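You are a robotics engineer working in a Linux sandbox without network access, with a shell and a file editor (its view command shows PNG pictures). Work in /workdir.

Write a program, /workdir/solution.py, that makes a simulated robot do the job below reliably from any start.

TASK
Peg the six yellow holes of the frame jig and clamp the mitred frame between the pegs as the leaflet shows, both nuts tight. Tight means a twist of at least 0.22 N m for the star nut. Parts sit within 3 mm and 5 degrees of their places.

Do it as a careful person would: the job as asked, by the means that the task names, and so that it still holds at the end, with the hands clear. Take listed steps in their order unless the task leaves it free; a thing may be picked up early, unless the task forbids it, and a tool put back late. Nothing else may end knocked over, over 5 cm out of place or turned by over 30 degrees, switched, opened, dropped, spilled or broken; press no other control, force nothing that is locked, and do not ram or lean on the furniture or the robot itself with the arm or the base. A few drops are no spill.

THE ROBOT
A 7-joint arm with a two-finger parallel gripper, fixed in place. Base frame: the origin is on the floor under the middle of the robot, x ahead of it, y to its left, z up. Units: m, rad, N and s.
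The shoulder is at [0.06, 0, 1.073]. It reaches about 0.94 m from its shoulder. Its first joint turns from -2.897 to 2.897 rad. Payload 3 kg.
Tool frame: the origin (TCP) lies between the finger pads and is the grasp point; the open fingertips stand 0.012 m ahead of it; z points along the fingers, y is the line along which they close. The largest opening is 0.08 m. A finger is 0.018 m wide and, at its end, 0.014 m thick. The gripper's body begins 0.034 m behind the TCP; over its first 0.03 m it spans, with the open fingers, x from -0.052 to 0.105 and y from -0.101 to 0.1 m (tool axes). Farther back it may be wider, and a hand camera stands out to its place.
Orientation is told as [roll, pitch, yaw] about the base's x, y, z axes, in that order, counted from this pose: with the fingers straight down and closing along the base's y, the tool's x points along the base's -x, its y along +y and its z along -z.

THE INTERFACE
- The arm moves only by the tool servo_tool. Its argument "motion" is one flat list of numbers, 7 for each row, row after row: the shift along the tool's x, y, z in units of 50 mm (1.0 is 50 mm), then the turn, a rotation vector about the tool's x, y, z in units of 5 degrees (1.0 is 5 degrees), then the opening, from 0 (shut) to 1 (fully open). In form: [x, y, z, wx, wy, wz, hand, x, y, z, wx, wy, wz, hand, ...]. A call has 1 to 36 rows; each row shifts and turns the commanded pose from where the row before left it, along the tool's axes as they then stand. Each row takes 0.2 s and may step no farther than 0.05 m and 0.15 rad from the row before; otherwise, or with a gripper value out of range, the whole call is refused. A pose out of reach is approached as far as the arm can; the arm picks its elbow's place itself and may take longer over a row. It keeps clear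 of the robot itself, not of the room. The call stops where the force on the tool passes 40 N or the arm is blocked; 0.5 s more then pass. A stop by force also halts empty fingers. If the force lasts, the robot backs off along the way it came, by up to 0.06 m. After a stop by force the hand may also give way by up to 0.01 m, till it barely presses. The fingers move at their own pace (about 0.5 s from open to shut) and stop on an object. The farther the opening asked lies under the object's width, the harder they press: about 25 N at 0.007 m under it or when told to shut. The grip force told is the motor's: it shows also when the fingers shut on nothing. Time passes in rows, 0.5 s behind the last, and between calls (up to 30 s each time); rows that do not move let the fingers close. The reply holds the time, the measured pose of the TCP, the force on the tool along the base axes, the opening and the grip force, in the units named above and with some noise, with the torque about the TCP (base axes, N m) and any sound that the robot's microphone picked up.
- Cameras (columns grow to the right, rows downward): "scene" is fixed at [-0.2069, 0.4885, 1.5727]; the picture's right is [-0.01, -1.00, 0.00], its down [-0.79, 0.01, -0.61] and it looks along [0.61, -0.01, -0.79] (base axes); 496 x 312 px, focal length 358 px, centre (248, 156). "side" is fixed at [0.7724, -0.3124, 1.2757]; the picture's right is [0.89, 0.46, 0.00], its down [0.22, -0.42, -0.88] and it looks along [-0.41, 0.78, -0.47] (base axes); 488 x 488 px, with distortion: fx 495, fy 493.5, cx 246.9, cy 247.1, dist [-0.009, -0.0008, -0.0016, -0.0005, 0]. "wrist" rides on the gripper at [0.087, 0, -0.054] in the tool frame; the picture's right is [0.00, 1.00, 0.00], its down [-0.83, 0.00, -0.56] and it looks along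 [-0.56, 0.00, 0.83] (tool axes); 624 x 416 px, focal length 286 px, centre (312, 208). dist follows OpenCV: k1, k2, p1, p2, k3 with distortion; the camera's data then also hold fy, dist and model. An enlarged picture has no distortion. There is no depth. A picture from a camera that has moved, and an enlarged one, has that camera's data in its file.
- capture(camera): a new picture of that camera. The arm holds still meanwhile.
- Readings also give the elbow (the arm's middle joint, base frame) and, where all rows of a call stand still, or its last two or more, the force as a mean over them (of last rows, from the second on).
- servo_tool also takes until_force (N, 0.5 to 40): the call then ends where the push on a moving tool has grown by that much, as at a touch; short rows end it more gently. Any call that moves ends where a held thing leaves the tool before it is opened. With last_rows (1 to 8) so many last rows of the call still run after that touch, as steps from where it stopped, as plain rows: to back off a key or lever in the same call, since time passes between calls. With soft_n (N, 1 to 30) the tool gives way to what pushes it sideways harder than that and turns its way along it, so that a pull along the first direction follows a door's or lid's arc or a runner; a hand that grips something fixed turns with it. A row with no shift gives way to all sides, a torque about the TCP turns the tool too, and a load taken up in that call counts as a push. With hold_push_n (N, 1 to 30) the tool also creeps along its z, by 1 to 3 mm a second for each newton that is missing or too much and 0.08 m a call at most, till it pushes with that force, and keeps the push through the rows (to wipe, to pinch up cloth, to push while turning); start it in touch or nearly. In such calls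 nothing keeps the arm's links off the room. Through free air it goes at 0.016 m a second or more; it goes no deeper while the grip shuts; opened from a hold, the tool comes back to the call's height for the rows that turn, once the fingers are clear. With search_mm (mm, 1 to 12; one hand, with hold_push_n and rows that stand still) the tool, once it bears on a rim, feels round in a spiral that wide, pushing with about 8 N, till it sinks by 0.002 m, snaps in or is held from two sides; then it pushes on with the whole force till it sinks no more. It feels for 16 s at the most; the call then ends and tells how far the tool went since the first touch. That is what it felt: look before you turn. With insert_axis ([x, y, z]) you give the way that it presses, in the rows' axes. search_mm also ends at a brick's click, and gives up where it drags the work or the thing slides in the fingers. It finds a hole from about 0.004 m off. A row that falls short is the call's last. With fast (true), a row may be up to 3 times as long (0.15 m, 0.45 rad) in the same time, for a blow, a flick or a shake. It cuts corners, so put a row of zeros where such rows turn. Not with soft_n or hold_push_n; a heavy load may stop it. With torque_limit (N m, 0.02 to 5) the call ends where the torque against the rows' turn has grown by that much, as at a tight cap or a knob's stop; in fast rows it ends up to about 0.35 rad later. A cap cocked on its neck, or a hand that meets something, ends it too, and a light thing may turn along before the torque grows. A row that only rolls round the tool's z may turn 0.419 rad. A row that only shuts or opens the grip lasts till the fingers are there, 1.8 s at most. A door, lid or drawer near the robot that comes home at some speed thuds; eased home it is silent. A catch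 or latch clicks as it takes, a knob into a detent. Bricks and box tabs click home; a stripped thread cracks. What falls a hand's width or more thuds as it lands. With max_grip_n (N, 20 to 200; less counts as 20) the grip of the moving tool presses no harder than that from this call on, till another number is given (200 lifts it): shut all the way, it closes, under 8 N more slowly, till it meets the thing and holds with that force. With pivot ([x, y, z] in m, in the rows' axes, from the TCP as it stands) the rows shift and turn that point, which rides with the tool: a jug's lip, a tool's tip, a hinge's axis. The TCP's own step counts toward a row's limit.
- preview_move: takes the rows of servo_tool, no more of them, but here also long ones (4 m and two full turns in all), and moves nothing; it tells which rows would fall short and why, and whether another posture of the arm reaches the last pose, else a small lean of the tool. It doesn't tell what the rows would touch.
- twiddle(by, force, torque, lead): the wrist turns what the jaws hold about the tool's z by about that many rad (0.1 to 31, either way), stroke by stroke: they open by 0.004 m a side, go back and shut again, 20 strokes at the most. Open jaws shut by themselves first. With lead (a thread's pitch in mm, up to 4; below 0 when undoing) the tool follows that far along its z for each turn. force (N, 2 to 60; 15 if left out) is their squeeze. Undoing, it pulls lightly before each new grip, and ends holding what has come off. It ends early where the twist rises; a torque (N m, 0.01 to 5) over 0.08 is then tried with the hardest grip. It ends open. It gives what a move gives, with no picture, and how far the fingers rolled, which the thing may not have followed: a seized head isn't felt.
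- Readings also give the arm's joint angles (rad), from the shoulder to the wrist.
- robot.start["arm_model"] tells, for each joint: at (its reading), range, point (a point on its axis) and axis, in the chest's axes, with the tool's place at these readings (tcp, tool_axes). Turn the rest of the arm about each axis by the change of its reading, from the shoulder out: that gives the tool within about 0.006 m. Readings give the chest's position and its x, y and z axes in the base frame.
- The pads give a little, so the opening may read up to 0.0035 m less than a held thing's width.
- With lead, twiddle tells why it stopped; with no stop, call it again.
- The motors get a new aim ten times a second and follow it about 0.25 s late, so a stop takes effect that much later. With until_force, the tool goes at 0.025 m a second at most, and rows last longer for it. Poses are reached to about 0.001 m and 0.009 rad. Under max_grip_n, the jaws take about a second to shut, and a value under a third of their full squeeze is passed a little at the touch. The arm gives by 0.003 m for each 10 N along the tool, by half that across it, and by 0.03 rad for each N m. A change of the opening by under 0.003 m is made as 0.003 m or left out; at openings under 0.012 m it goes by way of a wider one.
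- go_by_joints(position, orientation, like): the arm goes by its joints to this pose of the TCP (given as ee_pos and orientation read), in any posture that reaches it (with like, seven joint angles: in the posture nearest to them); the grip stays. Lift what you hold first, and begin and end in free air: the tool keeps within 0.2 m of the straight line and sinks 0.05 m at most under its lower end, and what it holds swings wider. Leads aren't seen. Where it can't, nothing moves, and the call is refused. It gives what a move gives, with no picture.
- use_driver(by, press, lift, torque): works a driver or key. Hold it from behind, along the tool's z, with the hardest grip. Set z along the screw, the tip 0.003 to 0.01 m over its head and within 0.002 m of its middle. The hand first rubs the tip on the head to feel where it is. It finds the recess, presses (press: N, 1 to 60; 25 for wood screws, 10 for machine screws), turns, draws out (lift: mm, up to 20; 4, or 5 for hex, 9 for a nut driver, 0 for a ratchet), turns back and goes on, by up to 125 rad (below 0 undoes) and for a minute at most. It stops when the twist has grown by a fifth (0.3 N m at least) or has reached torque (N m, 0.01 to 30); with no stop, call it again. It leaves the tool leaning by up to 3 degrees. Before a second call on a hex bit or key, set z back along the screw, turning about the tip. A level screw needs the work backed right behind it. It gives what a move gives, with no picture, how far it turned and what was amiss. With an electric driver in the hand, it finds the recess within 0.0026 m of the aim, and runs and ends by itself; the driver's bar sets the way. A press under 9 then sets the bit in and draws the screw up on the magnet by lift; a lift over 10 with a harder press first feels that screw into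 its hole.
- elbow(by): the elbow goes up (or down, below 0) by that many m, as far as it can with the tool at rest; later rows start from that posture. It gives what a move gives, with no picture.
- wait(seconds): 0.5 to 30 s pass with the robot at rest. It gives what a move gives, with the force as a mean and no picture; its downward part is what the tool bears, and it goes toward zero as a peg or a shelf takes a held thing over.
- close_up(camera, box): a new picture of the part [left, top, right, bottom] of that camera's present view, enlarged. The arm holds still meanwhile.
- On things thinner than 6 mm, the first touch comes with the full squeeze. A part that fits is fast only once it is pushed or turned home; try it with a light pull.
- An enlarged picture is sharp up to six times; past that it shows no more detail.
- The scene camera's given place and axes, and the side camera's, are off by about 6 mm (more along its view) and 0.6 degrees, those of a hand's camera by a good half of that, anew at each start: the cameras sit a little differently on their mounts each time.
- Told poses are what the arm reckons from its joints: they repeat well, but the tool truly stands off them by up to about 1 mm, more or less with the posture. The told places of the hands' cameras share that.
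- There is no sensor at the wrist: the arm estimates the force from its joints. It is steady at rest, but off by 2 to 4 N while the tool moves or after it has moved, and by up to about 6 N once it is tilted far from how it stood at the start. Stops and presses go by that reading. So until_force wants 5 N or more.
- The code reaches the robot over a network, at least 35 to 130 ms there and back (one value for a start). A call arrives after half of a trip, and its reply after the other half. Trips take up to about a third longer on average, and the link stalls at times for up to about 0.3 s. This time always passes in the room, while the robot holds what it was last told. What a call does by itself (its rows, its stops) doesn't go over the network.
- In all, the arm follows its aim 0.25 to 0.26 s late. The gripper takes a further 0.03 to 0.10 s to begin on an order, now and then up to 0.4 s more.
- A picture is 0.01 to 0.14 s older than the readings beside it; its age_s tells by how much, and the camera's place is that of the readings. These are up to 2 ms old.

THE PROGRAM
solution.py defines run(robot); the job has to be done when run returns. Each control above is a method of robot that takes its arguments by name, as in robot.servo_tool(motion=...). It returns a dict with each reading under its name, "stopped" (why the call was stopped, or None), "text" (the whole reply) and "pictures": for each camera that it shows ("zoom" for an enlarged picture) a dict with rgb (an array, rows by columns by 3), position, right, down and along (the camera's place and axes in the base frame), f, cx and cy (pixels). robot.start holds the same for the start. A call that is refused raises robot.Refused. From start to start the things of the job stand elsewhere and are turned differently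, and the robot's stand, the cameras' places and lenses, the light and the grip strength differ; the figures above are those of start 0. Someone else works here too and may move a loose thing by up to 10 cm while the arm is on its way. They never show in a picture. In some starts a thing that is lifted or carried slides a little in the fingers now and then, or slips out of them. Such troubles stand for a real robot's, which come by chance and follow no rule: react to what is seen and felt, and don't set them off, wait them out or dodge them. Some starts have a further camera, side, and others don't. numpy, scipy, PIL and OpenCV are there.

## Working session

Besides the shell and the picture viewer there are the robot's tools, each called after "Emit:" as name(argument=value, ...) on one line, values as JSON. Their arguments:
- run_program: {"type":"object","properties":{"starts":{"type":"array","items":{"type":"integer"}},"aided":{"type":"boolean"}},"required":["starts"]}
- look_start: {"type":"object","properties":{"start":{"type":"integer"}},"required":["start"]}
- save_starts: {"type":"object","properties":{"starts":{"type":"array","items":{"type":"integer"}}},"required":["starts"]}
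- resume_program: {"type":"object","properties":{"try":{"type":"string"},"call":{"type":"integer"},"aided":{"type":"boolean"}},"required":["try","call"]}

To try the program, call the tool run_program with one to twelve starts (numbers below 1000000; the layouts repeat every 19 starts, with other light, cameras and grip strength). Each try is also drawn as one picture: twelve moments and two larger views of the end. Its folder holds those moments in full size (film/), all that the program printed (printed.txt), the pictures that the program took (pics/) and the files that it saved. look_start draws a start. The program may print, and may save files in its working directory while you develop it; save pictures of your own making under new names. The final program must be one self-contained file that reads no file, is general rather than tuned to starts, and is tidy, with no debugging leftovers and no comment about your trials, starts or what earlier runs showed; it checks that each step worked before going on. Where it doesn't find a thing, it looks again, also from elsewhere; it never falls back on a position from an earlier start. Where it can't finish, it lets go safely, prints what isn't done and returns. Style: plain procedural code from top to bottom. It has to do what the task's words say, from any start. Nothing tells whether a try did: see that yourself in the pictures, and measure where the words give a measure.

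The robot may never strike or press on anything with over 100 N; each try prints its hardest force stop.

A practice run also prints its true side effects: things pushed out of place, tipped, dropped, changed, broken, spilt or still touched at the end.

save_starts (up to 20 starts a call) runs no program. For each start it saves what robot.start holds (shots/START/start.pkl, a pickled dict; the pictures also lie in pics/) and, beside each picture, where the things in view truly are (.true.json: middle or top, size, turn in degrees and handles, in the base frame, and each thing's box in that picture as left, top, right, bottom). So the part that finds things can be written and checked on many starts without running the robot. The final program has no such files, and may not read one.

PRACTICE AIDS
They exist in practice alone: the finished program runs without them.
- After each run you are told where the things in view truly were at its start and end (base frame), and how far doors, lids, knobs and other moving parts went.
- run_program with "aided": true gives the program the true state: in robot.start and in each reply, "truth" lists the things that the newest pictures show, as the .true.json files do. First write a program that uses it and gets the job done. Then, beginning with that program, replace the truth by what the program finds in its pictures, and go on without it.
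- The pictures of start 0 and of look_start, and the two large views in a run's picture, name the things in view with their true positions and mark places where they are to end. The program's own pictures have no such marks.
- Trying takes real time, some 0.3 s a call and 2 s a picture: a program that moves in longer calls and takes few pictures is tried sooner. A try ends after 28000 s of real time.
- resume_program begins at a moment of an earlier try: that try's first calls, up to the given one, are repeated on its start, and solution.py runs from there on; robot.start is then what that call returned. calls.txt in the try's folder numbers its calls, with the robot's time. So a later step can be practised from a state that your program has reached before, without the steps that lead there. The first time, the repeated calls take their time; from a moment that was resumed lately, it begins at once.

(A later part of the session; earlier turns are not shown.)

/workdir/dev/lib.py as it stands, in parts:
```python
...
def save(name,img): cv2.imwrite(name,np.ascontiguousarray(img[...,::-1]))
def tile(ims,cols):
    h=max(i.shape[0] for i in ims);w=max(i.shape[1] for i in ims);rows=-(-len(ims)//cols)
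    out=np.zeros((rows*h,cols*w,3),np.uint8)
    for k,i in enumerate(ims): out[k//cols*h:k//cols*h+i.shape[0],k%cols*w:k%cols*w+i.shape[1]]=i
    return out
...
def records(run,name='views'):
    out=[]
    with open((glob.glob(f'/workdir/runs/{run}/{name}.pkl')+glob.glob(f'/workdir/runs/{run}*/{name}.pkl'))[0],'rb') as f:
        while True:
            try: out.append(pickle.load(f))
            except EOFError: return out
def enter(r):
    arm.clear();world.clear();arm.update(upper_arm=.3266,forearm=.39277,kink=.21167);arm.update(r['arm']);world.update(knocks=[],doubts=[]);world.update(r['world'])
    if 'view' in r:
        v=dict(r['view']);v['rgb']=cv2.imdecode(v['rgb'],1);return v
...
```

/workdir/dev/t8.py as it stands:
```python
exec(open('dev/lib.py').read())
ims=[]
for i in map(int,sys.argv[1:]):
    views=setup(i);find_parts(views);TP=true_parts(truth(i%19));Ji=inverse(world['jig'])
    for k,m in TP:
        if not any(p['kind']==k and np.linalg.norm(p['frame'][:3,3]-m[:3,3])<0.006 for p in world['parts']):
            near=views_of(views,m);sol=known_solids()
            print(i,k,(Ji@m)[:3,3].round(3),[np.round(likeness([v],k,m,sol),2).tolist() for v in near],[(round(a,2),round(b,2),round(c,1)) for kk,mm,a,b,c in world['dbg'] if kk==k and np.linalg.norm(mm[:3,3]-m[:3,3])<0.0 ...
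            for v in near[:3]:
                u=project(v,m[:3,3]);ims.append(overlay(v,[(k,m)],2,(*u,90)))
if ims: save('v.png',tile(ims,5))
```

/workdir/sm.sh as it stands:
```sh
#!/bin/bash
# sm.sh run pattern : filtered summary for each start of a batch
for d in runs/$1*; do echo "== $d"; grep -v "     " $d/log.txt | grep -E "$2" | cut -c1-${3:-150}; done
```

```bash
cd /workdir; cat src/j_act.py
```

```text
# ---------------------------------------------------------------- handling a part

def feel_down(*goals):
    """Move slowly through the poses, the last bit slower still, and stop at a touch. Tells whether there was none."""
    before, last = [arm["aim"], *goals][-2:]
    way = np.linalg.norm((last - before)[:3])
    creep = [last + (before - last) * left / way for left in (0.006, 0.004, 0.002) if left < way]
    arrived = move(*goals[:-1], *creep, last, step=0.005, until_force=TOUCH, pressing=True)
    check_hold()
    return arrived


def downward():
    return (tool_frame(arm["pose"])[:3, :3].T @ [0, 0, -1]).tolist()


def press_down(rows, **options):
    """Bear straight down for a while, so that a part that has caught or is aslant in the fingers settles."""
    move(rest=rows, insert_axis=downward(), pressing=True, **options)
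    arm["aim"] = arm["pose"].copy()
    check_hold()


def came_down(pose, slack):
    """Tells whether the tool has come to within this slack of a pose's height, if need be by pressing."""
    if arm["pose"][2] > pose[2] + slack:
        press_down(8, hold_push_n=PRESS)
    return arm["pose"][2] < pose[2] + slack


def rise():
    go(raised(arm["aim"], HOVER), step=0.025)


def approach(part, offset, opening):
    """Come over a loose part and look at it closely. Gives the pose of the tool at this offset from it."""
    travel(raised(tool_pose(part["frame"] @ offset), HOVER), opening)
    if not confirm(part, [capture()], 0.004):
        if not confirm(part, views_round(part["frame"][:3, 3], 0.25, 3), 0.004):
            give_up_on(part)
            raise Trouble(f"the {part['kind']} is not where it was")
        travel(raised(tool_pose(part["frame"] @ offset), HOVER), opening)
    pose = tool_pose(part["frame"] @ offset, arm["aim"][5])
    go(raised(pose, HOVER - 0.01))
    return pose


def pick(part, grip, opening):
    kind = part["kind"]
    pose = approach(part, grip, opening)
    if not feel_down(pose):
        world["knocks"].append(pose)
        rise()
        raise Trouble(f"the fingers came down on something at the {kind}")
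    if part["astray"]:
        move(hand=0, rest=5, soft_n=TOUCH, pressing=True)
        arm["aim"] = arm["pose"].copy()
    set_fingers(0)
    if abs(arm["opening"] - grip_width(kind, grip)) > 0.004:
        world["knocks"].append(pose)
        give_up_on(part)
        set_fingers(opening)
        rise()
        raise Trouble(f"the fingers did not close on the {kind}")
    off = inverse(part["frame"] @ grip) @ tool_frame(arm["pose"])
    part.update(grip=grip @ nudge([off[0, 3], 0, off[2, 3], 0, off[0, 2], 0]), home=part["frame"], frame=None, seat=None)
    arm["held"] = part
    rise()


def let_go(part, matrix, seat=None):
    part.update(frame=matrix, seat=seat, astray=False)
    arm["held"] = None
    set_fingers(max(arm["opening"], grip_width(part["kind"], part["grip"]) + RELEASE_PLAY))
    rise()


def carrying_pose(part, matrix, step=(0, 0, 0, 0, 0, 0)):
    """The pose that brings the held part to a frame, or to this step from it."""
    return tool_pose(matrix @ nudge(step) @ part["grip"], arm["aim"][5])


def put_down(part, matrix):
    travel(raised(tool_pose(matrix @ part["grip"]), HOVER))
    look_at_hold(part)
    pose = carrying_pose(part, matrix)
    go(raised(pose, HOVER - 0.01))
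    feel_down(raised(pose, -0.001))
    if not came_down(pose, 0.007):
        world["knocks"].append(pose)
        rise()
        raise Trouble(f"something is in the way where the {part['kind']} was to be put down")
    let_go(part, matrix)


def spot_for(part, grip, rotation, maps, near):
    """A place on the bench where a part that is held and turned so can be put down and then be handled well, or None."""
    kind, best = part["kind"], (6, None)
    spots = (matrix for matrix in resting_spots(kind, resting_frame(kind, rotation), maps, near)
             if pose_cost(matrix @ grip, grip_width(kind, grip) + RELEASE_PLAY, maps) < 1.2)
    for matrix in itertools.islice(spots, 40):
        settled = dict(kind=kind, frame=frame(matrix[:3, 3]) if kind in ROUND and matrix[2, 2] > 0.8 else matrix)
        best = min(best, (best_grip(settled, maps, True)[0], matrix), key=lambda option: option[0])
        if best[0] < 1.3:
            break
    return best[1]


def drag(part, tools):
    """Press the fingertips on a part and slide it by moving them through these frames."""
    pose = approach(part, inverse(part["frame"]) @ tools[0], DRAG_OPENING)
    forget(part)
    slid = feel_down(raised(pose, 0.003))
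    if slid:
        press_down(8, hold_push_n=PRESS)
        way = [arm["aim"] + np.r_[(tool - tools[0])[:3, 3], 0, 0, 0] for tool in tools[1:]]
        slid = arm["pose"][2] > pose[2] - 0.004 and move(*way, step=0.003, hold_push_n=PRESS, insert_axis=downward(), pressing=True)
    if not slid:
        world["knocks"].append(pose)
    arm["aim"] = arm["pose"].copy()
    rise()
    look_again(arm["pose"])


def roll_over(part, grip, opening):
    """Lay a long part flat. The hand can roll that far only beyond the bench's edge. Tells whether there was room."""
    frames = rolling_frames(part, grip, height_maps(part))
    if frames is None:
        return False
    pick(part, grip, opening)
    travel(raised(tool_pose(frames[0] @ part["grip"]), HOVER))
    poses = [carrying_pose(part, matrix) for matrix in frames[:-1]]
    go(*[raised(pose, 0.018) for pose in poses], step=0.02)
    feel_down(raised(poses[-1], -0.001))
    set_fingers(grip_width(part["kind"], grip) + 0.02)
    part.update(frame=frames[-1], astray=False)
    arm["held"] = None
    back = tool_pose(tool_frame(arm["aim"]) @ frame([0, 0, -0.035]), arm["aim"][5])
    go(back, back, raised(back, 0.13), raised(poses[0], 0.13), step=0.025)
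    look_again(part["frame"][:3, 3])
    return True


def stand_up(part, grip, opening):
    """Turn a fallen round part towards upright, as far as the hand can swing over the bench. Tells whether there was room."""
    tilt = math.acos(np.clip(part["frame"][2, 2], -1, 1))
    pitch = max(LOWEST_PITCH, tool_pose(part["frame"] @ grip)[4] - tilt)
    rotation = (tool_frame([0, 0, 0, 0, pitch, 0]) @ inverse(grip))[:3, :3]
    spot = spot_for(part, grip, rotation, height_maps(part), part["frame"][:3, 3])
    if spot is not None:
        pick(part, grip, opening)
        put_down(part, spot)
        forget(part)
        look_again(spot[:3, 3])
    return spot is not None


def swivel(part, maps):
    """Turn a fallen round part on the spot, by closing the fingers on it askew. Tells whether there was room."""
    options = []
    for turn in (0.35, -0.35, 0.65, -0.65):
        matrix = frame(part["frame"][:3, 3], turned([0, 0, turn]) @ part["frame"][:3, :3])
        cost, grip, _ = best_grip(dict(part, frame=matrix), maps, False)
        if grip is not None and abs(grip[2, 1]) < 0.5:
            askew = inverse(part["frame"]) @ matrix @ grip
            width = 2 * np.abs(apply(inverse(askew), SHAPES[part["kind"]]["points"])[:, 1]).max()
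            opening, extra = widest_opening(width, matrix @ grip, maps)
            options.append((cost + extra + abs(turn), askew, min(opening, FULL_OPENING)))
    cost, askew, opening = min(options, key=lambda option: option[0], default=(math.inf, None, None))
    if cost == math.inf:
        return False
    pose = approach(part, askew, opening)
    forget(part)
    if feel_down(pose):
        set_fingers(0)
        set_fingers(arm["opening"] + RELEASE_PLAY)
    else:
        world["knocks"].append(pose)
    rise()
    look_again(pose)
    return True


def bring_out(part):
    """Move a part that cannot be handled well to where it can. Tells whether there was a way."""
    maps = height_maps(part)
    cost, grip, opening = best_grip(part, maps, False)
    slides = part["kind"] not in ROUND and part["frame"][2, 3] < world["jig"][2, 3] - PLATE_HEIGHT + 0.014
    tools = best_drag(part, maps) if cost > 3 and slides else None
    if tools:
        drag(part, tools)
        return True
    if grip is None:
        return part["kind"] in ROUND and not upright(part) and swivel(part, maps)
    spot = spot_for(part, grip, lie_of(part), maps, part["frame"][:3, 3])
    if spot is not None:
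        pick(part, grip, opening)
        put_down(part, spot)
    return spot is not None


# ---------------------------------------------------------------- seating a part

def lower_long_tube(part, target):
    """Come down a little inside the two pegs, then push the tube against them. Tells whether it came down."""
    inside = carrying_pose(part, target, [0, 0.001, 0, 0, 0, 0])
    go(raised(inside, HOVER - 0.01))
    feel_down(inside)
    if not came_down(inside, 0.0055):
        return False
    beside = at_height(carrying_pose(part, target, [0, -0.0012, 0, 0, 0, 0]), arm["aim"][2] + 0.0005)
    move(beside, step=0.0008, until_force=TOUCH, pressing=True)
    return True


def lower_short_tube(part, target):
    """Dip each end in turn and push its mitre home, then let the other end follow. Tells whether the tube came down."""
    def dipped(end, along, height, tilt=0.14):
        return carrying_pose(part, target, [along * end, -0.0004, height, 0, tilt * end, 0])

    near = math.copysign(1, part["grip"][0, 3])
    ends = [end for end in (-near, near) if spare_reach(dipped(end, 0, 0.04)) > 0.004] or [near]
    go(dipped(ends[0], -0.005, 0.043))
    for end in ends:
        if end != ends[0]:
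            go(dipped(-end, 0, 0.02), dipped(-end, 0, 0.032), dipped(end, -0.005, 0.032), step=0.01)
        feel_down(dipped(end, -0.005, 0.02))
        if arm["pose"][2] > dipped(end, 0, 0.024)[2]:
            return False
        move(dipped(end, 0.0023, 0.02), step=0.0012, rest=1, pressing=True)
    bottom = dipped(end, 0.0003, -0.0005, 0)
    feel_down(dipped(end, 0.0015, 0.013, 0.01), dipped(end, 0.0005, 0.012, 0), bottom)
    return came_down(bottom, 0.006)


def lower_onto(part, target):
    """Bring a peg down into its hole, or a bridge or a nut over its stud, feeling for it if need be."""
    pose = raised(carrying_pose(part, target), THREAD_RUN * (part["kind"] == "nut"))
    go(at_height(pose, carrying_pose(part, target)[2] + HOVER - 0.015))
    feel_down(raised(pose, -0.001))
    if arm["pose"][2] > pose[2] + 0.003:
        press_down(3, hold_push_n=TOUCH, search_mm=4)
    return came_down(pose, 0.004)


def twiddle(**options):
    """Turn a nut till the wrist has a reason to stop. Gives that reason and how far the fingers rolled."""
    rolled = 0
    for _ in range(6):
        reply = note(arm["robot"].twiddle(**options))
        rolled += abs(reply["fingers rolled"])
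        if reply["stopped"] and "force" not in reply["stopped"]:
            break
    arm.update(aim=arm["pose"].copy(), hand=arm["opening"])
    return reply["stopped"] or "", rolled


def tighten(part):
    """Run the held nut down its stud till the wrist feels it tight. One that jams early or never grips is taken off again."""
    reason, rolled = twiddle(by=31, lead=THREAD_PITCH_MM, torque=NUT_TWIST)
    part["tight"] = "torque" in reason and rolled > LEAST_ROLL
    if not part["tight"]:
        twiddle(by=-31, lead=-THREAD_PITCH_MM, torque=2 * NUT_TWIST)
        if arm["opening"] < SHAPES["nut"]["length"] + 0.002:
            arm["hand"] = 0
            rise()
            raise Trouble("the nut did not take the thread")


def put_in(part):
    """Carry the held part to its seat, put it in, and look that it is there."""
    kind, maps = part["kind"], height_maps()
    lower = {"long tube": lower_long_tube, "short tube": lower_short_tube}.get(kind, lower_onto)
    _, number, place = best_seat(kind, part["grip"], maps)
    for _ in range(3):
        if pose_cost(world["jig"] @ place @ part["grip"], SHAPES[kind]["width"] + RELEASE_PLAY, maps) == math.inf:
            break
        travel(raised(tool_pose(world["jig"] @ place @ part["grip"]), HOVER))
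        before = part["grip"]
        target = look_at_hold(part) @ place
        if displacement(kind, inverse(before), inverse(part["grip"])) < 0.004:
            if lower(part, target):
                if kind == "nut":
                    tighten(part)
                let_go(part, target, number)
                if kind != "nut":
                    check_seat(part, views_round(target[:3, 3], 0.2, 1) if kind == "long tube" else [capture()])
                return
            rise()
            if kind.endswith("tube"):
                break
    part["refusals"] = part.get("refusals", 0) + 1
    if kind == "short tube" and part["refusals"] % 2 == 0:
        loosen(*seated("long tube"))
    raise Trouble(f"the {kind} would not go into its place")


def seen_in_seat(part, views):
    """The frame of a part in or by its seat as the views show its upper half, or None.

    A tube whose mitres are both joined shows no ends and cannot slide.
    """
    def upper(_, points):
        return points[:, 2] > part["frame"][2, 3]

    kind, solids, best = part["kind"], higher(known_solids(part)[2:], part["frame"]), (FAINT, None)
    tube, slides = "tube" in kind, kind == "long tube" and len(seated("short tube")) < 2
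    spread = [1e-6 if tube and not slides else 0.005, 0.005, 0.0002, 1e-6, 1e-6, 1e-6 if kind == "peg" else 0.3]
    ends = ((0, 0), (0.004, 0.004), (0, 0.005), (0.005, 0), (0.004, 0.009), (0.009, 0.004)) if tube else ((0, 0),)
    for (left, right), along in itertools.product(ends if views else (), (0, -0.005, 0.005, -0.01, 0.01) if slides else (0,)):
        guess = part["frame"] @ level_frame(along, (left + right) / 2, 0, (right - left) / SHAPES[kind]["length"])
        matrix, support, _ = fit_part(views, kind, guess, guess, spread, (6, 3, 2), solids, in_sight=upper)
        if slides:
            support = (support + fit_part(views, kind, matrix, matrix, [1e-6] * 6, (2,), solids, 0, upper)[1]) / 2
        best = max(best, (support - 10 * displacement(kind, guess, part["frame"]), matrix), key=lambda fit: fit[0])
        if best[0] > SURE:
            break
    return best[1]


def sits_right(part, views):
    """Tells whether the views show the part in its seat."""
    matrix = seen_in_seat(part, views)
    if matrix is None:
        return False
    off = inverse(jig_in(views[0], []) @ seat_frames(part["kind"])[part["seat"]]) @ matrix
    askew = 0 if part["kind"] in ROUND else abs(off[1, 3]) + abs(off[1, 0]) * SHAPES[part["kind"]]["length"] / 2
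    return np.linalg.norm(off[:2, 3]) < 0.0026 and askew < 0.0036


def loosen(*parts):
    """Count seated parts of one kind as astray, and with them the parts that lie on them or between their mitres."""
    kinds = {"long tube": ("short tube", "bridge"), "short tube": ("bridge",)}.get(parts[0]["kind"], ())
    for part in itertools.chain(parts, *map(seated, kinds)):
        part.update(seat=None, astray=True)


def check_seat(part, views):
    """Where the views do not show a part in its seat, look from more sides; if it is not there, it counts as loose again."""
    if sits_right(part, views):
        return
    views = views_round(part["frame"][:3, 3], 0.22, 3)
    matrix = seen_in_seat(part, views)
    half_hidden = matrix is None and "tube" in part["kind"] and seated("bridge")
    if not (half_hidden or sits_right(part, views)):
        loosen(part)
        part["frame"] = matrix
        if matrix is None:
            forget(part)
        raise Trouble(f"the {part['kind']} is not in its place")


def free_bridges():
    return [bridge for bridge in seated("bridge") if all(nut["seat"] != bridge["seat"] for nut in seated("nut"))]


def check_frame():
    """Look that the tubes and bridges are still in their seats, as far as no nut clamps them yet."""
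    free = free_bridges() + ([] if seated("nut") else seated("short tube") + seated("long tube"))
    views = views_round(world["jig"][:3, 3], 0.25, 3) if free else []
    for part in free:
        check_seat(part, views)


# ---------------------------------------------------------------- the job

def fit_next(kind):
    """Seat the handiest loose part of this kind, or set it upright, or bring an awkward one out."""
    loose = [part for part in world["parts"] if part["kind"] == kind and part["seat"] is None]
    loose = [part for part in loose if part["astray"]] or loose
    if not loose:
        raise Trouble(f"a {kind} is missing")
    (cost, *plan), part = min(((best_grip(part, height_maps(part), True), part) for part in loose), key=lambda entry: entry[0][0])
    if cost > 4 and any(map(bring_out, loose)):
        return
    if cost == math.inf:
        in_frame = (np.abs(apply(inverse(world["jig"]), part["frame"][:3, 3])) < [0.07, 0.045, 0.04]).all()
        if in_frame and free_bridges():
            loosen(*free_bridges())
        else:
            give_up_on(part)
        raise Trouble(f"there is no way to grip a {kind}")
    if seats_at_once(part):
        pick(part, *plan)
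        put_in(part)
    elif not (stand_up if kind in ROUND else roll_over)(part, *plan):
        raise Trouble(f"there is no room to set a {kind} upright")


def empty_hand():
    part = arm["held"]
    if part:
        spot = spot_for(part, part["grip"], lie_of(dict(part, frame=part["home"])), height_maps(), arm["pose"])
        put_down(part, part["home"] if spot is None else spot)


def next_step():
    """Take a part that has gone astray off the work, or check the work, or go on with the first kind that is not done."""
    kind = next(filter(free_seats, SHAPES))
    strays = [part for part in world["parts"] if part["astray"] and not (part["kind"] == kind and kind in ROUND)]
    if strays:
        strays.sort(key=lambda part: -part["frame"][2, 3] - 0.004 * (part["kind"] == "short tube"))
        if not any(map(bring_out, strays)):
            give_up_on(strays[0])
            raise Trouble(f"there is no way to take up a {strays[0]['kind']} that has gone astray")
    elif world["checked"] != kind:
        check_frame()
        world["checked"] = kind
    else:
        fit_next(kind)


def recover():
    """After a trouble: get clear, put down what is held, and see how things lie now."""
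    place = arm["pose"].copy()
    if place[2] < world["jig"][2, 3] + 0.07:
        move(raised(arm["aim"], HOVER), step=0.025)
    empty_hand()
    look_again(place)
    world["checked"] = None


def assemble():
    """Take step after step till all parts are seated, or till too many steps have brought no headway."""
    fewest, idle, troubled = math.inf, 0, False
    while idle <= PATIENCE and any(map(free_seats, SHAPES)):
        try:
            if troubled:
                recover()
            troubled = False
            next_step()
        except (Trouble, arm["robot"].Refused) as trouble:
            print(f"Trying again: {trouble}.")
            troubled = True
        left = sum(len(free_seats(kind)) for kind in SHAPES)
        fewest, idle = min(fewest, left), 0 if left < fewest else idle + 1


def shortcomings():
    """What is not as the job asks, by a last look from three sides and by what the wrist felt at the nuts."""
    views, faults = views_round(world["jig"][:3, 3], 0.25, 3), []
    for kind in SHAPES:
        count = sum(sits_right(part, views) for part in seated(kind))
        if count < SHAPES[kind]["count"]:
            faults.append(f"{count} of {SHAPES[kind]['count']} {kind}s are seen in place")
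    return faults + ["a nut is not tight" for nut in seated("nut") if not nut["tight"]]


def run(robot):
    meet_robot(robot)
    try:
        survey()
        assemble()
        empty_hand()
        faults = shortcomings()
    except (Trouble, robot.Refused) as trouble:
        faults = [str(trouble)]
    if arm["held"]:
        home = tool_pose(arm["held"]["home"] @ arm["held"]["grip"])
        move(at_height(arm["aim"], home[2] + 0.12), raised(home, 0.12))
        move(at_height(arm["aim"], home[2] - 0.002), step=0.005, until_force=TOUCH)
        set_fingers(arm["opening"] + RELEASE_PLAY)
    move(at_height(arm["aim"], max(arm["aim"][2], robot.start["ee_pos"][2] - 0.08)))
    print(f"Not done: {'; '.join(faults)}." if faults else "The frame is clamped in the jig and both nuts are tight.")
```

```bash
cd /workdir; cat dev/hook.py; cat dev/do_slips.py; cat dev/lib.py; cat /tmp/t8.py; cat dev/ed.py
```

```text
# ================= development hook (not part of the final program)
import pickle, time, sys, copy, traceback, os
DEV = dict(n=0, pic=0, t0=time.time())
DEV.update(%OPTIONS%)
np.set_printoptions(suppress=True, linewidth=250)
def _log(*a):
    with open('log.txt', 'a') as f: print(f"[{DEV['n']} t{arm.get('reply', {}).get('t', 0):.0f}]", *a, file=f)
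def _dump(name, obj):
    with open(name, 'ab') as f: pickle.dump(obj, f)
def _v6(m): return '(' + ' '.join(f'{x + 0:g}' for x in np.r_[m[:3, 3] * 1000, np.degrees(Rotation.from_matrix(m[:3, :3]).as_rotvec())].round(1)) + ')'
class _Robot:
    def __init__(s, robot): s.robot, s.start, s.Refused = robot, robot.start, robot.Refused
    def __getattr__(s, name):
        def call(**kw):
            r = getattr(s.robot, name)(**kw); DEV['n'] += 1
            if r.get('truth') is not None and name == 'capture': DEV['truth'] = r['truth']
            if name != 'capture':
                extra = {k: v for k, v in r.items() if k not in ('t', 'ee_pos', 'orientation', 'contact_force', 'ft_torque', 'opening', 'grip_force', 'joint angles', 'elbow', 'chest position', 'chest axes', 'text', 'pictures', 'truth', 'mean force') and not k.startswith(('joints allow', 'stopped in', 'stops so far')) and v is not None}
                odd = [l for l in r['text'].split('\n') if l.split(':')[0] not in r and not l.startswith('stopped')]
                _log('   ', name[:5], len(kw.get('motion', [])) // 7, {k: v for k, v in kw.items() if k not in ('motion', 'insert_axis')} or '', r['ee_pos'], r['orientation'], 'F', r['contact_force'], 'T', r['ft_torque'], 'o', r['opening'], 'J', np.round(r['joint angles'], 2).tolist(), extra or '', odd or '')
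            return r
        return call
def _state():
    return dict(arm={k: v for k, v in arm.items() if k not in ('robot', 'reply')}, world=dict(world))
_capture = capture
def capture(camera='wrist'):
    v = _capture(camera); DEV['pic'] += 1
    s = _state(); s['world'] = {k: x for k, x in s['world'].items() if k not in ('bench', 'clutter', 'leaflets')}
    _dump('views.pkl', dict(n=DEV['n'], tag=[f.name for f in traceback.extract_stack()[-6:-1]], view=dict(v, rgb=cv2.imencode('.png', v['rgb'])[1]), truth=DEV.get('truth'), **s))
    return v
def _wrap(name, before=None, after=None):
    f = globals()[name]
    def g(*a, **k):
        c = before(*a, **k) if before else None
        t = time.process_time(); r = f(*a, **k)
        if after: after(r, c, time.process_time() - t, *a, **k)
        return r
    globals()[name] = g
def _rel(m): return _v6(inverse(world['jig']) @ m)
def _g(G): return _v6(G @ frame([0, 0, 0], FINGERS_DOWN))
def _snap(kind):
    _dump('states.pkl', dict(n=DEV['n'], **_state())); _log('NEXT', kind, f"real {time.time() - DEV['t0']:.0f}")
    if DEV.get('do'): exec(DEV.pop('do'), globals())
    if kind == DEV.get('stop'): raise SystemExit
    if DEV.get('each'): exec(DEV['each'], dict(globals(), G=globals(), kind=kind))
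_wrap('next_step', lambda: _snap(next(filter(free_seats, SHAPES))))
_wrap('fallen_sighting', None, lambda r, c, t, v, k, p: _log('FALLEN', k, len(v), round(r[0], 2), _rel(r[1]), round(r[1][2, 2], 2), _true(k, r[1]), f'{t:.0f}s'))
_wrap('judge_fallen', None, lambda r, c, t, *a: DEV.update(merit=round(r[0], 2)))
_wrap('twiddle', None, lambda r, c, t, **k: _log('TWIDDLE', r, arm['opening']))
_wrap('shortcomings', None, lambda r, c, t: _log('FAULTS', r))
_wrap('pick', lambda p, g, o: _log('PICK', p['kind'], _rel(p['frame']), 'grip', _g(g), o))
_wrap('put_down', lambda p, m: _log('PUT', p['kind'], _rel(m)))
_wrap('drag', lambda p, t: _log('STROKE', p['kind'], _rel(p['frame']), _rel(t[0]), _rel(t[-1])))
_wrap('look_again', lambda p: _log('LOOK AGAIN'))
_wrap('review', None, lambda r, c, t, *a: _log('REVIEW missing', [k for k in SHAPES if missing(k)], f'{t:.1f}s'))
_wrap('find_parts', lambda *a: list(world['parts']), lambda r, c, t, *a: len(c) and [_log('FOUND', p['kind'], _rel(p['frame']), round(p['frame'][2, 2], 2), _true(p['kind'], p['frame'])) for p in world['parts'] if not any(p is q for q in c)])
_wrap('judge', None, lambda r, c, t, *a: DEV.update(merit=round(r[0], 2)))
_wrap('survey', None, lambda r, c, t: _log('SURVEY', _v6(world['jig']), 'mount', _v6(arm['mount']), 'missing', [k for k in SHAPES if missing(k)], f'{t:.1f}s'))
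_wrap('fit_part', None, lambda r, c, t, *a, **k: DEV.setdefault('fits', []).append(round(r[1], 2)))
_wrap('likeness', None, lambda r, c, t, *a: DEV.update(like=np.round(r, 2)))
_wrap('confirm', lambda p, v, *a: p['frame'], lambda r, c, t, p, v, *a: (len(v) == 1 or a) and _log('CONFIRM', p['kind'], len(v), r, _v6(inverse(c) @ p['frame']), DEV['merit'], DEV['like']))
_NAME = {'peg': 'locating peg', 'long tube': 'long mitred tube', 'short tube': 'short mitred tube', 'bridge': 'clamp bridge', 'nut': 'star nut'}
def _true(kind, m, axes=np.eye(4)):
    ts = [t for t in DEV.get('truth') or [] if t['name'] == _NAME[kind]]
    if not ts: return ''
    t = min(ts, key=lambda t: np.linalg.norm(t['centre'] - m[:3, 3]))
    return f"true {(axes[:3, :3].T @ (t['centre'] - m[:3, 3]) * 1000).round(1)} tilt {t['tilt']}"
def _hold0(p): DEV['fits'] = []; return p['grip']
_wrap('look_at_hold', _hold0, lambda r, c, t, p: _log('HOLD', p['kind'], _v6(c @ inverse(p['grip'])), 'fits', len(DEV['fits']), DEV['fits'][0], max(DEV['fits']), 'jig', _rel(r), 'part', _v6(inverse(r) @ tool_frame(arm['pose']) @ inverse(p['grip'])), _true(p['kind'], tool_frame(arm['pose']) @ inverse(p['grip']), tool_frame(arm['pose']) @ inverse(p['grip']))))
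_wrap('fit_resting', None, lambda r, c, t, *a, **k: DEV.update(rest=r))
_wrap('seen_in_seat', None, lambda r, c, t, *a: DEV.update(seen=r))
_wrap('sits_right', None, lambda r, c, t, p, v: _log('CHECK', p['kind'], p['seat'], r, DEV.get('seen') is not None and _v6(inverse(p['frame']) @ DEV['seen']), DEV['fits'][-2:], _true(p['kind'], p['frame'])))
_init = Trouble.__init__
def _trouble(s, *a): _init(s, *a); _log('TROUBLE', *a)
Trouble.__init__ = _trouble
PATIENCE = DEV.get('patience', PATIENCE)
_run = run
_meet = lambda r, f=meet_robot: (f(type('R', (), dict(start=pickle.load(open('/workdir/shots/0/start.pkl', 'rb')))), ))
def run(robot):
    robot = _Robot(robot)
    if DEV.get('resume'):
        folder, n = DEV['resume']
        with open(f'/workdir/runs/{folder}/states.pkl', 'rb') as f:
            while (s := pickle.load(f))['n'] != n: pass
        def resumed(robot):
            _meet(robot); arm.update(s['arm'], robot=robot); world.update(knocks=[], doubts=[], checked=None); world.update(s['world']); [p.setdefault('astray', False) for p in world['parts']]; note(robot.start); DEV['n'] = n
        globals().update(meet_robot=resumed, survey=lambda: None)
    try: _run(robot)
    except SystemExit: pass
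    except Exception: _log(traceback.format_exc()); print(traceback.format_exc()[-600:])
    _dump('states.pkl', dict(n=DEV['n'], **_state())); _log('END', f"real {time.time() - DEV['t0']:.0f}")
_wrap('rolling_frames', None, lambda r, c, t, *a: _log('ROLL', r and (_rel(r[0]), _rel(r[-2])), f'{t:.1f}s'))
_wrap('swivel', None, lambda r, c, t, p, m: _log('SWIVEL', r))
_rng=np.random.default_rng(int(arm['robot'].start['pictures']['scene']['rgb'].sum())+DEV.get('seed',0))
_todo=list(_rng.choice(DEV.get('slots',['peg3','peg1','long tube2','long tube1','short tube2','short tube1','bridge2','bridge1','nut2','nut1']),DEV.get('slips',3),replace=False))
_log('SLIPS',[str(s) for s in _todo])
_put_in,_go=put_in,go
def _dropping(*goals,**o):
    globals()['go']=_go
    path=[arm['aim'],*goals];rows=[r for a,b in zip(path,path[1:]) for r in rows_between(a,b,0.045)]
    length=np.cumsum([np.linalg.norm(r[:2]) for r in rows]);k=int(np.searchsorted(length,_rng.uniform(0.0,0.95)*length[-1]))
    for r in rows[k:k+2]: r[6]=0.7
    for first in range(0,len(rows),36): note(arm['robot'].servo_tool(motion=[float(v) for r in rows[first:first+36] for v in r]))
    arm['aim']=np.array(goals[-1]);set_fingers(0);_log('DROPPED',k,len(rows));check_hold()
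def put_in(p):
    slot=f"{p['kind']}{len(free_seats(p['kind']))}"
    if slot in _todo: _todo.remove(slot);globals()['go']=_dropping
    _put_in(p)
import sys,pickle,time,glob,json;sys.path.insert(0,'/workdir')
for f in sorted(glob.glob('/workdir/src/[a-y]_*.py')): exec(compile(open(f).read(),f,'exec'))
from tr import truth
np.set_printoptions(suppress=True,linewidth=200)
def load_survey(i):
    p=sorted(glob.glob(f'/workdir/runs/*_start{i}/survey.pkl'))[-1]
    d=pickle.load(open(p,'rb'));arm.clear();world.clear();arm.update(d['arm']);return d
def true_jig(i):
    T=truth(i%19);P=np.array([t['centre'] for t in T if 'peg' in t['name']]);yaw=[t['yaw'] for t in T if 'peg' in t['name']][0]
    K=level_frame(*P.mean(0)[:2],0,np.radians(yaw));return K@frame([0.195,0.02,0.78])
def save(name,img): cv2.imwrite(name,np.ascontiguousarray(img[...,::-1]))
def tile(ims,cols):
    h=max(i.shape[0] for i in ims);w=max(i.shape[1] for i in ims);rows=-(-len(ims)//cols)
    out=np.zeros((rows*h,cols*w,3),np.uint8)
    for k,i in enumerate(ims): out[k//cols*h:k//cols*h+i.shape[0],k%cols*w:k%cols*w+i.shape[1]]=i
    return out
KIND={'locating peg':'peg','long mitred tube':'long tube','short mitred tube':'short tube','clamp bridge':'bridge','star nut':'nut'}
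def true_parts(T):
    return [(KIND[t['name']],level_frame(*t['centre'],np.radians(t['yaw']+(90 if t['name'] in('clamp bridge','star nut') else 0)))) for t in T if t['name'] in KIND]
def overlay(view,items,zoom=3,crop=None,gamma=0.7):
    im=cv2.resize((255*(view['rgb']/255)**gamma).astype(np.uint8),None,fx=zoom,fy=zoom,interpolation=cv2.INTER_CUBIC)
    for kind,m in items:
        e=jig_edges() if kind=='jig' else edges_of(kind)(view,m)
        for u,v in (project(view,apply(m,e[:,:3]))+0.5)*zoom-0.5:
            if abs(u)<1e4 and abs(v)<1e4: cv2.circle(im,(int(round(u)),int(round(v))),1 if zoom>3 else 0,(0,255,0),-1)
    if crop:
        x,y,h=crop;x=int(np.clip(x,h,624-h));y=int(np.clip(y,h,416-h));im=im[(y-h)*zoom:(y+h)*zoom,(x-h)*zoom:(x+h)*zoom]
    return im
def setup(i):
    d=load_survey(i);J,M=calibrate(d['views'],d['jig']);arm['mount']=M
    for v in d['views']: v['camera']=v['told']@M
    world.update(jig=J,parts=[],knocks=[]);learn_wood(d['views']);return d['views']
PERIOD={'peg':1e-6,'nut':math.pi/3,'bridge':math.pi}
def compare(kind,m,TP):
    t=min((x for k,x in TP if k==kind),key=lambda x:np.linalg.norm(x[:3,3]-m[:3,3]))
    return np.r_[(m[:3,3]-t[:3,3])*1000,np.degrees(wrap(heading(m)-heading(t),PERIOD.get(kind,2*math.pi)))]
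def describe(g):
    if g is None or g[1] is None: return 'NONE'
    c,G,o=g;p=Rotation.from_matrix(G[:3,:3]@FINGERS_DOWN).as_euler('xyz');return f'c{c:.1f} s{G[0,3]*1000:.0f} p{p[1]:.2f} o{o*1000:.0f}'
def map_image():
    m=height_maps();im=np.dstack([(m['narrow'][::2,::2]+0.04)*2500,(m['top'][::2,::2]+0.04)*2500,world['bench']*90.]);return np.clip(im,0,255).astype(np.uint8)[::-1]
def records(run,name='views'):
    out=[]
    with open((glob.glob(f'/workdir/runs/{run}/{name}.pkl')+glob.glob(f'/workdir/runs/{run}*/{name}.pkl'))[0],'rb') as f:
        while True:
            try: out.append(pickle.load(f))
            except EOFError: return out
def enter(r):
    arm.clear();world.clear();arm.update(upper_arm=.3266,forearm=.39277,kink=.21167);arm.update(r['arm']);world.update(knocks=[],doubts=[]);world.update(r['world'])
    if 'view' in r:
        v=dict(r['view']);v['rgb']=cv2.imdecode(v['rgb'],1);return v
def v6(m): return np.r_[m[:3,3]*1000,np.degrees(Rotation.from_matrix(m[:3,:3]).as_rotvec())].round(1)
def truth_rel(r,J,word=''):
    return [(t['name'][:5],*(apply(inverse(J),t['centre'])*1000).round(1).tolist(),round(t['yaw']-math.degrees(heading(J))),t['tilt']) for t in r['truth'] or [] if word in t['name'] and t['name'] in KIND]
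def held_frame(v): return v['tool']@inverse(arm['held']['grip'])
def run_survey(run):
    RR=records(run);views=[enter(r) for r in RR[:8]];enter(records(run,'states')[0]);world.pop('rack',None);world.pop('clutter',None)
    for v in views: v['camera']=v['told']@arm['mount']
    world['parts']=[];return views
def rel(m): return v6(inverse(world['jig'])@m)
RUNS=['010_start0']+[f'011_start{i}' for i in range(1,5)]+[f'020_start{i}' for i in range(5,15)]
def true_of(r,kind,m):
    ts=[t for t in r['truth'] or [] if KIND.get(t['name'])==kind]
    return min(ts,key=lambda t:np.linalg.norm(t['centre']-m[:3,3])) if ts else None
exec(open('dev/lib.py').read())
ims=[]
for run,n0 in eval(sys.argv[1]):
    RR=records(run);SS=records(run,'states');first=[enter(r) for r in RR[:10]];enter(SS[0])
    for a in first:
        a['camera']=a['told']@arm['mount'];a['parts']=covered(a,known_solids()[4:],4)
    later=[r for r in RR if r['n']>n0 and 'survey_views' in r['tag']][:10]
    views=[enter(r) for r in later];world.update({k:SS[0]['world'][k] for k in ('bench','clutter','leaflets')})
    t=time.time()
    for a,b in zip(first,views): mark_changes(b,a)
    world['second survey']=views;t1=time.time()
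    m=novelty_map();print(run,n0,[k for k in SHAPES if missing(k)],round(t1-t,1),round(time.time()-t1,1),[(*((MAP_LOW+CELL*c[::-1])*1000).round().astype(int).tolist(),round(float(m[tuple(c)]),2)) for c in np.argwhere((m==ndimage.maximum_filter(m,15))&(m>0.55))][:9])
    ims.append(cv2.applyColorMap(np.uint8(m[::-1][60:330,80:480]*255),cv2.COLORMAP_JET)[...,::-1])
save('/tmp/a.png',tile(ims,3))
def sub(p,a,b):
    p='/workdir/src/'+p;s=open(p).read();assert s.count(a)>=1,(p,a);open(p,'w').write(s.replace(a,b))
def func(p,name,new):
    """replace top-level function name in file p by new text ('' deletes)"""
    import re
    p='/workdir/src/'+p;s=open(p).read()
    m=re.search(r'^def '+name+r'\(.*?(?=\n\n\n|\n*\Z)',s,re.S|re.M);assert m,name
    s=s[:m.start()]+new.strip('\n')+s[m.end():] if new else s[:m.start()].rstrip('\n')+s[m.end():]
    open(p,'w').write(s)
```

```bash
cd /workdir; cat > /tmp/t9.py <<'E'
exec(open('dev/lib.py').read())
RR=records('054_start61');first=[enter(r) for r in RR[:10]]
save('/tmp/a.png',tile([cv2.resize(first[k]['rgb'],None,fx=0.8,fy=0.8,interpolation=cv2.INTER_AREA) for k in (0,5,7,8)],2))
E
python /tmp/t9.py; for s in 60 61 62 63 64 65 66 67; do echo "== $s"; ./sm.sh 054_start$s "TROUBLE|DROPPED" 70 | head -9 | cut -c1-70 | tr '\n' ';' | sed 's/TROUBLE //g; s/ t[0-9]*\]/]/g'; echo; done
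```

```text
== 60
== runs/054_start60;[28] DROPPED 0 6;[28] the peg slipped out of the fingers;[85] DROPPED 0 8;[85] the peg slipped out of the fingers;[196] DROPPED 8 14;[196] the peg slipped out of the fingers;
== 61
== runs/054_start61;[42] DROPPED 5 12;[42] the peg slipped out of the fingers;[138] DROPPED 3 6;[138] the peg slipped out of the fingers;[167] there is no way to grip a peg;[215] there is no way to grip a peg;[261] there is no way to grip a peg;[307] there is no way to grip a peg;
== 62
== runs/054_start62;[55] the peg slipped out of the fingers;[70] DROPPED 3 6;[70] the peg slipped out of the fingers;[98] DROPPED 1 14;[98] the peg slipped out of the fingers;[204] there is no way to grip a peg;[221] there is no way to grip a peg;[329] there is no way to grip a peg;
== 63
== runs/054_start63;[41] DROPPED 7 15;[41] the peg slipped out of the fingers;[87] there is no way to grip a peg;[137] DROPPED 3 12;[137] the peg slipped out of the fingers;[253] the peg is not where it was;[415] the peg is not where it was;[521] there is no way to grip a peg;
== 64
== runs/054_start64;[41] DROPPED 1 8;[41] the peg slipped out of the fingers;[62] the fingers came down on something at the peg;[113] DROPPED 3 5;[113] the peg slipped out of the fingers;[150] DROPPED 7 14;[150] the peg slipped out of the fingers;[180] there is no way to grip a peg;
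== 65
== runs/054_start65;[28] DROPPED 4 9;[28] the peg slipped out of the fingers;[134] there is no way to grip a peg;[270] the peg slipped out of the fingers;[379] there is no way to grip a peg;[509] DROPPED 6 12;[509] the peg slipped out of the fingers;[635] there is no way to grip a peg;
== 66
== runs/054_start66;[69] DROPPED 0 9;[69] the peg slipped out of the fingers;[217] DROPPED 3 5;[217] the peg slipped out of the fingers;[351] the peg is not where it was;[486] the peg is not where it was;[600] the peg is not where it was;[735] the peg is not where it was;
== 67
== runs/054_start67;[55] DROPPED 3 5;[55] the peg slipped out of the fingers;[106] DROPPED 7 13;[106] the peg slipped out of the fingers;[122] there is no way to grip a peg;[168] there is no way to grip a peg;[205] the peg is not where it was;[460] the peg is not where it was;
```

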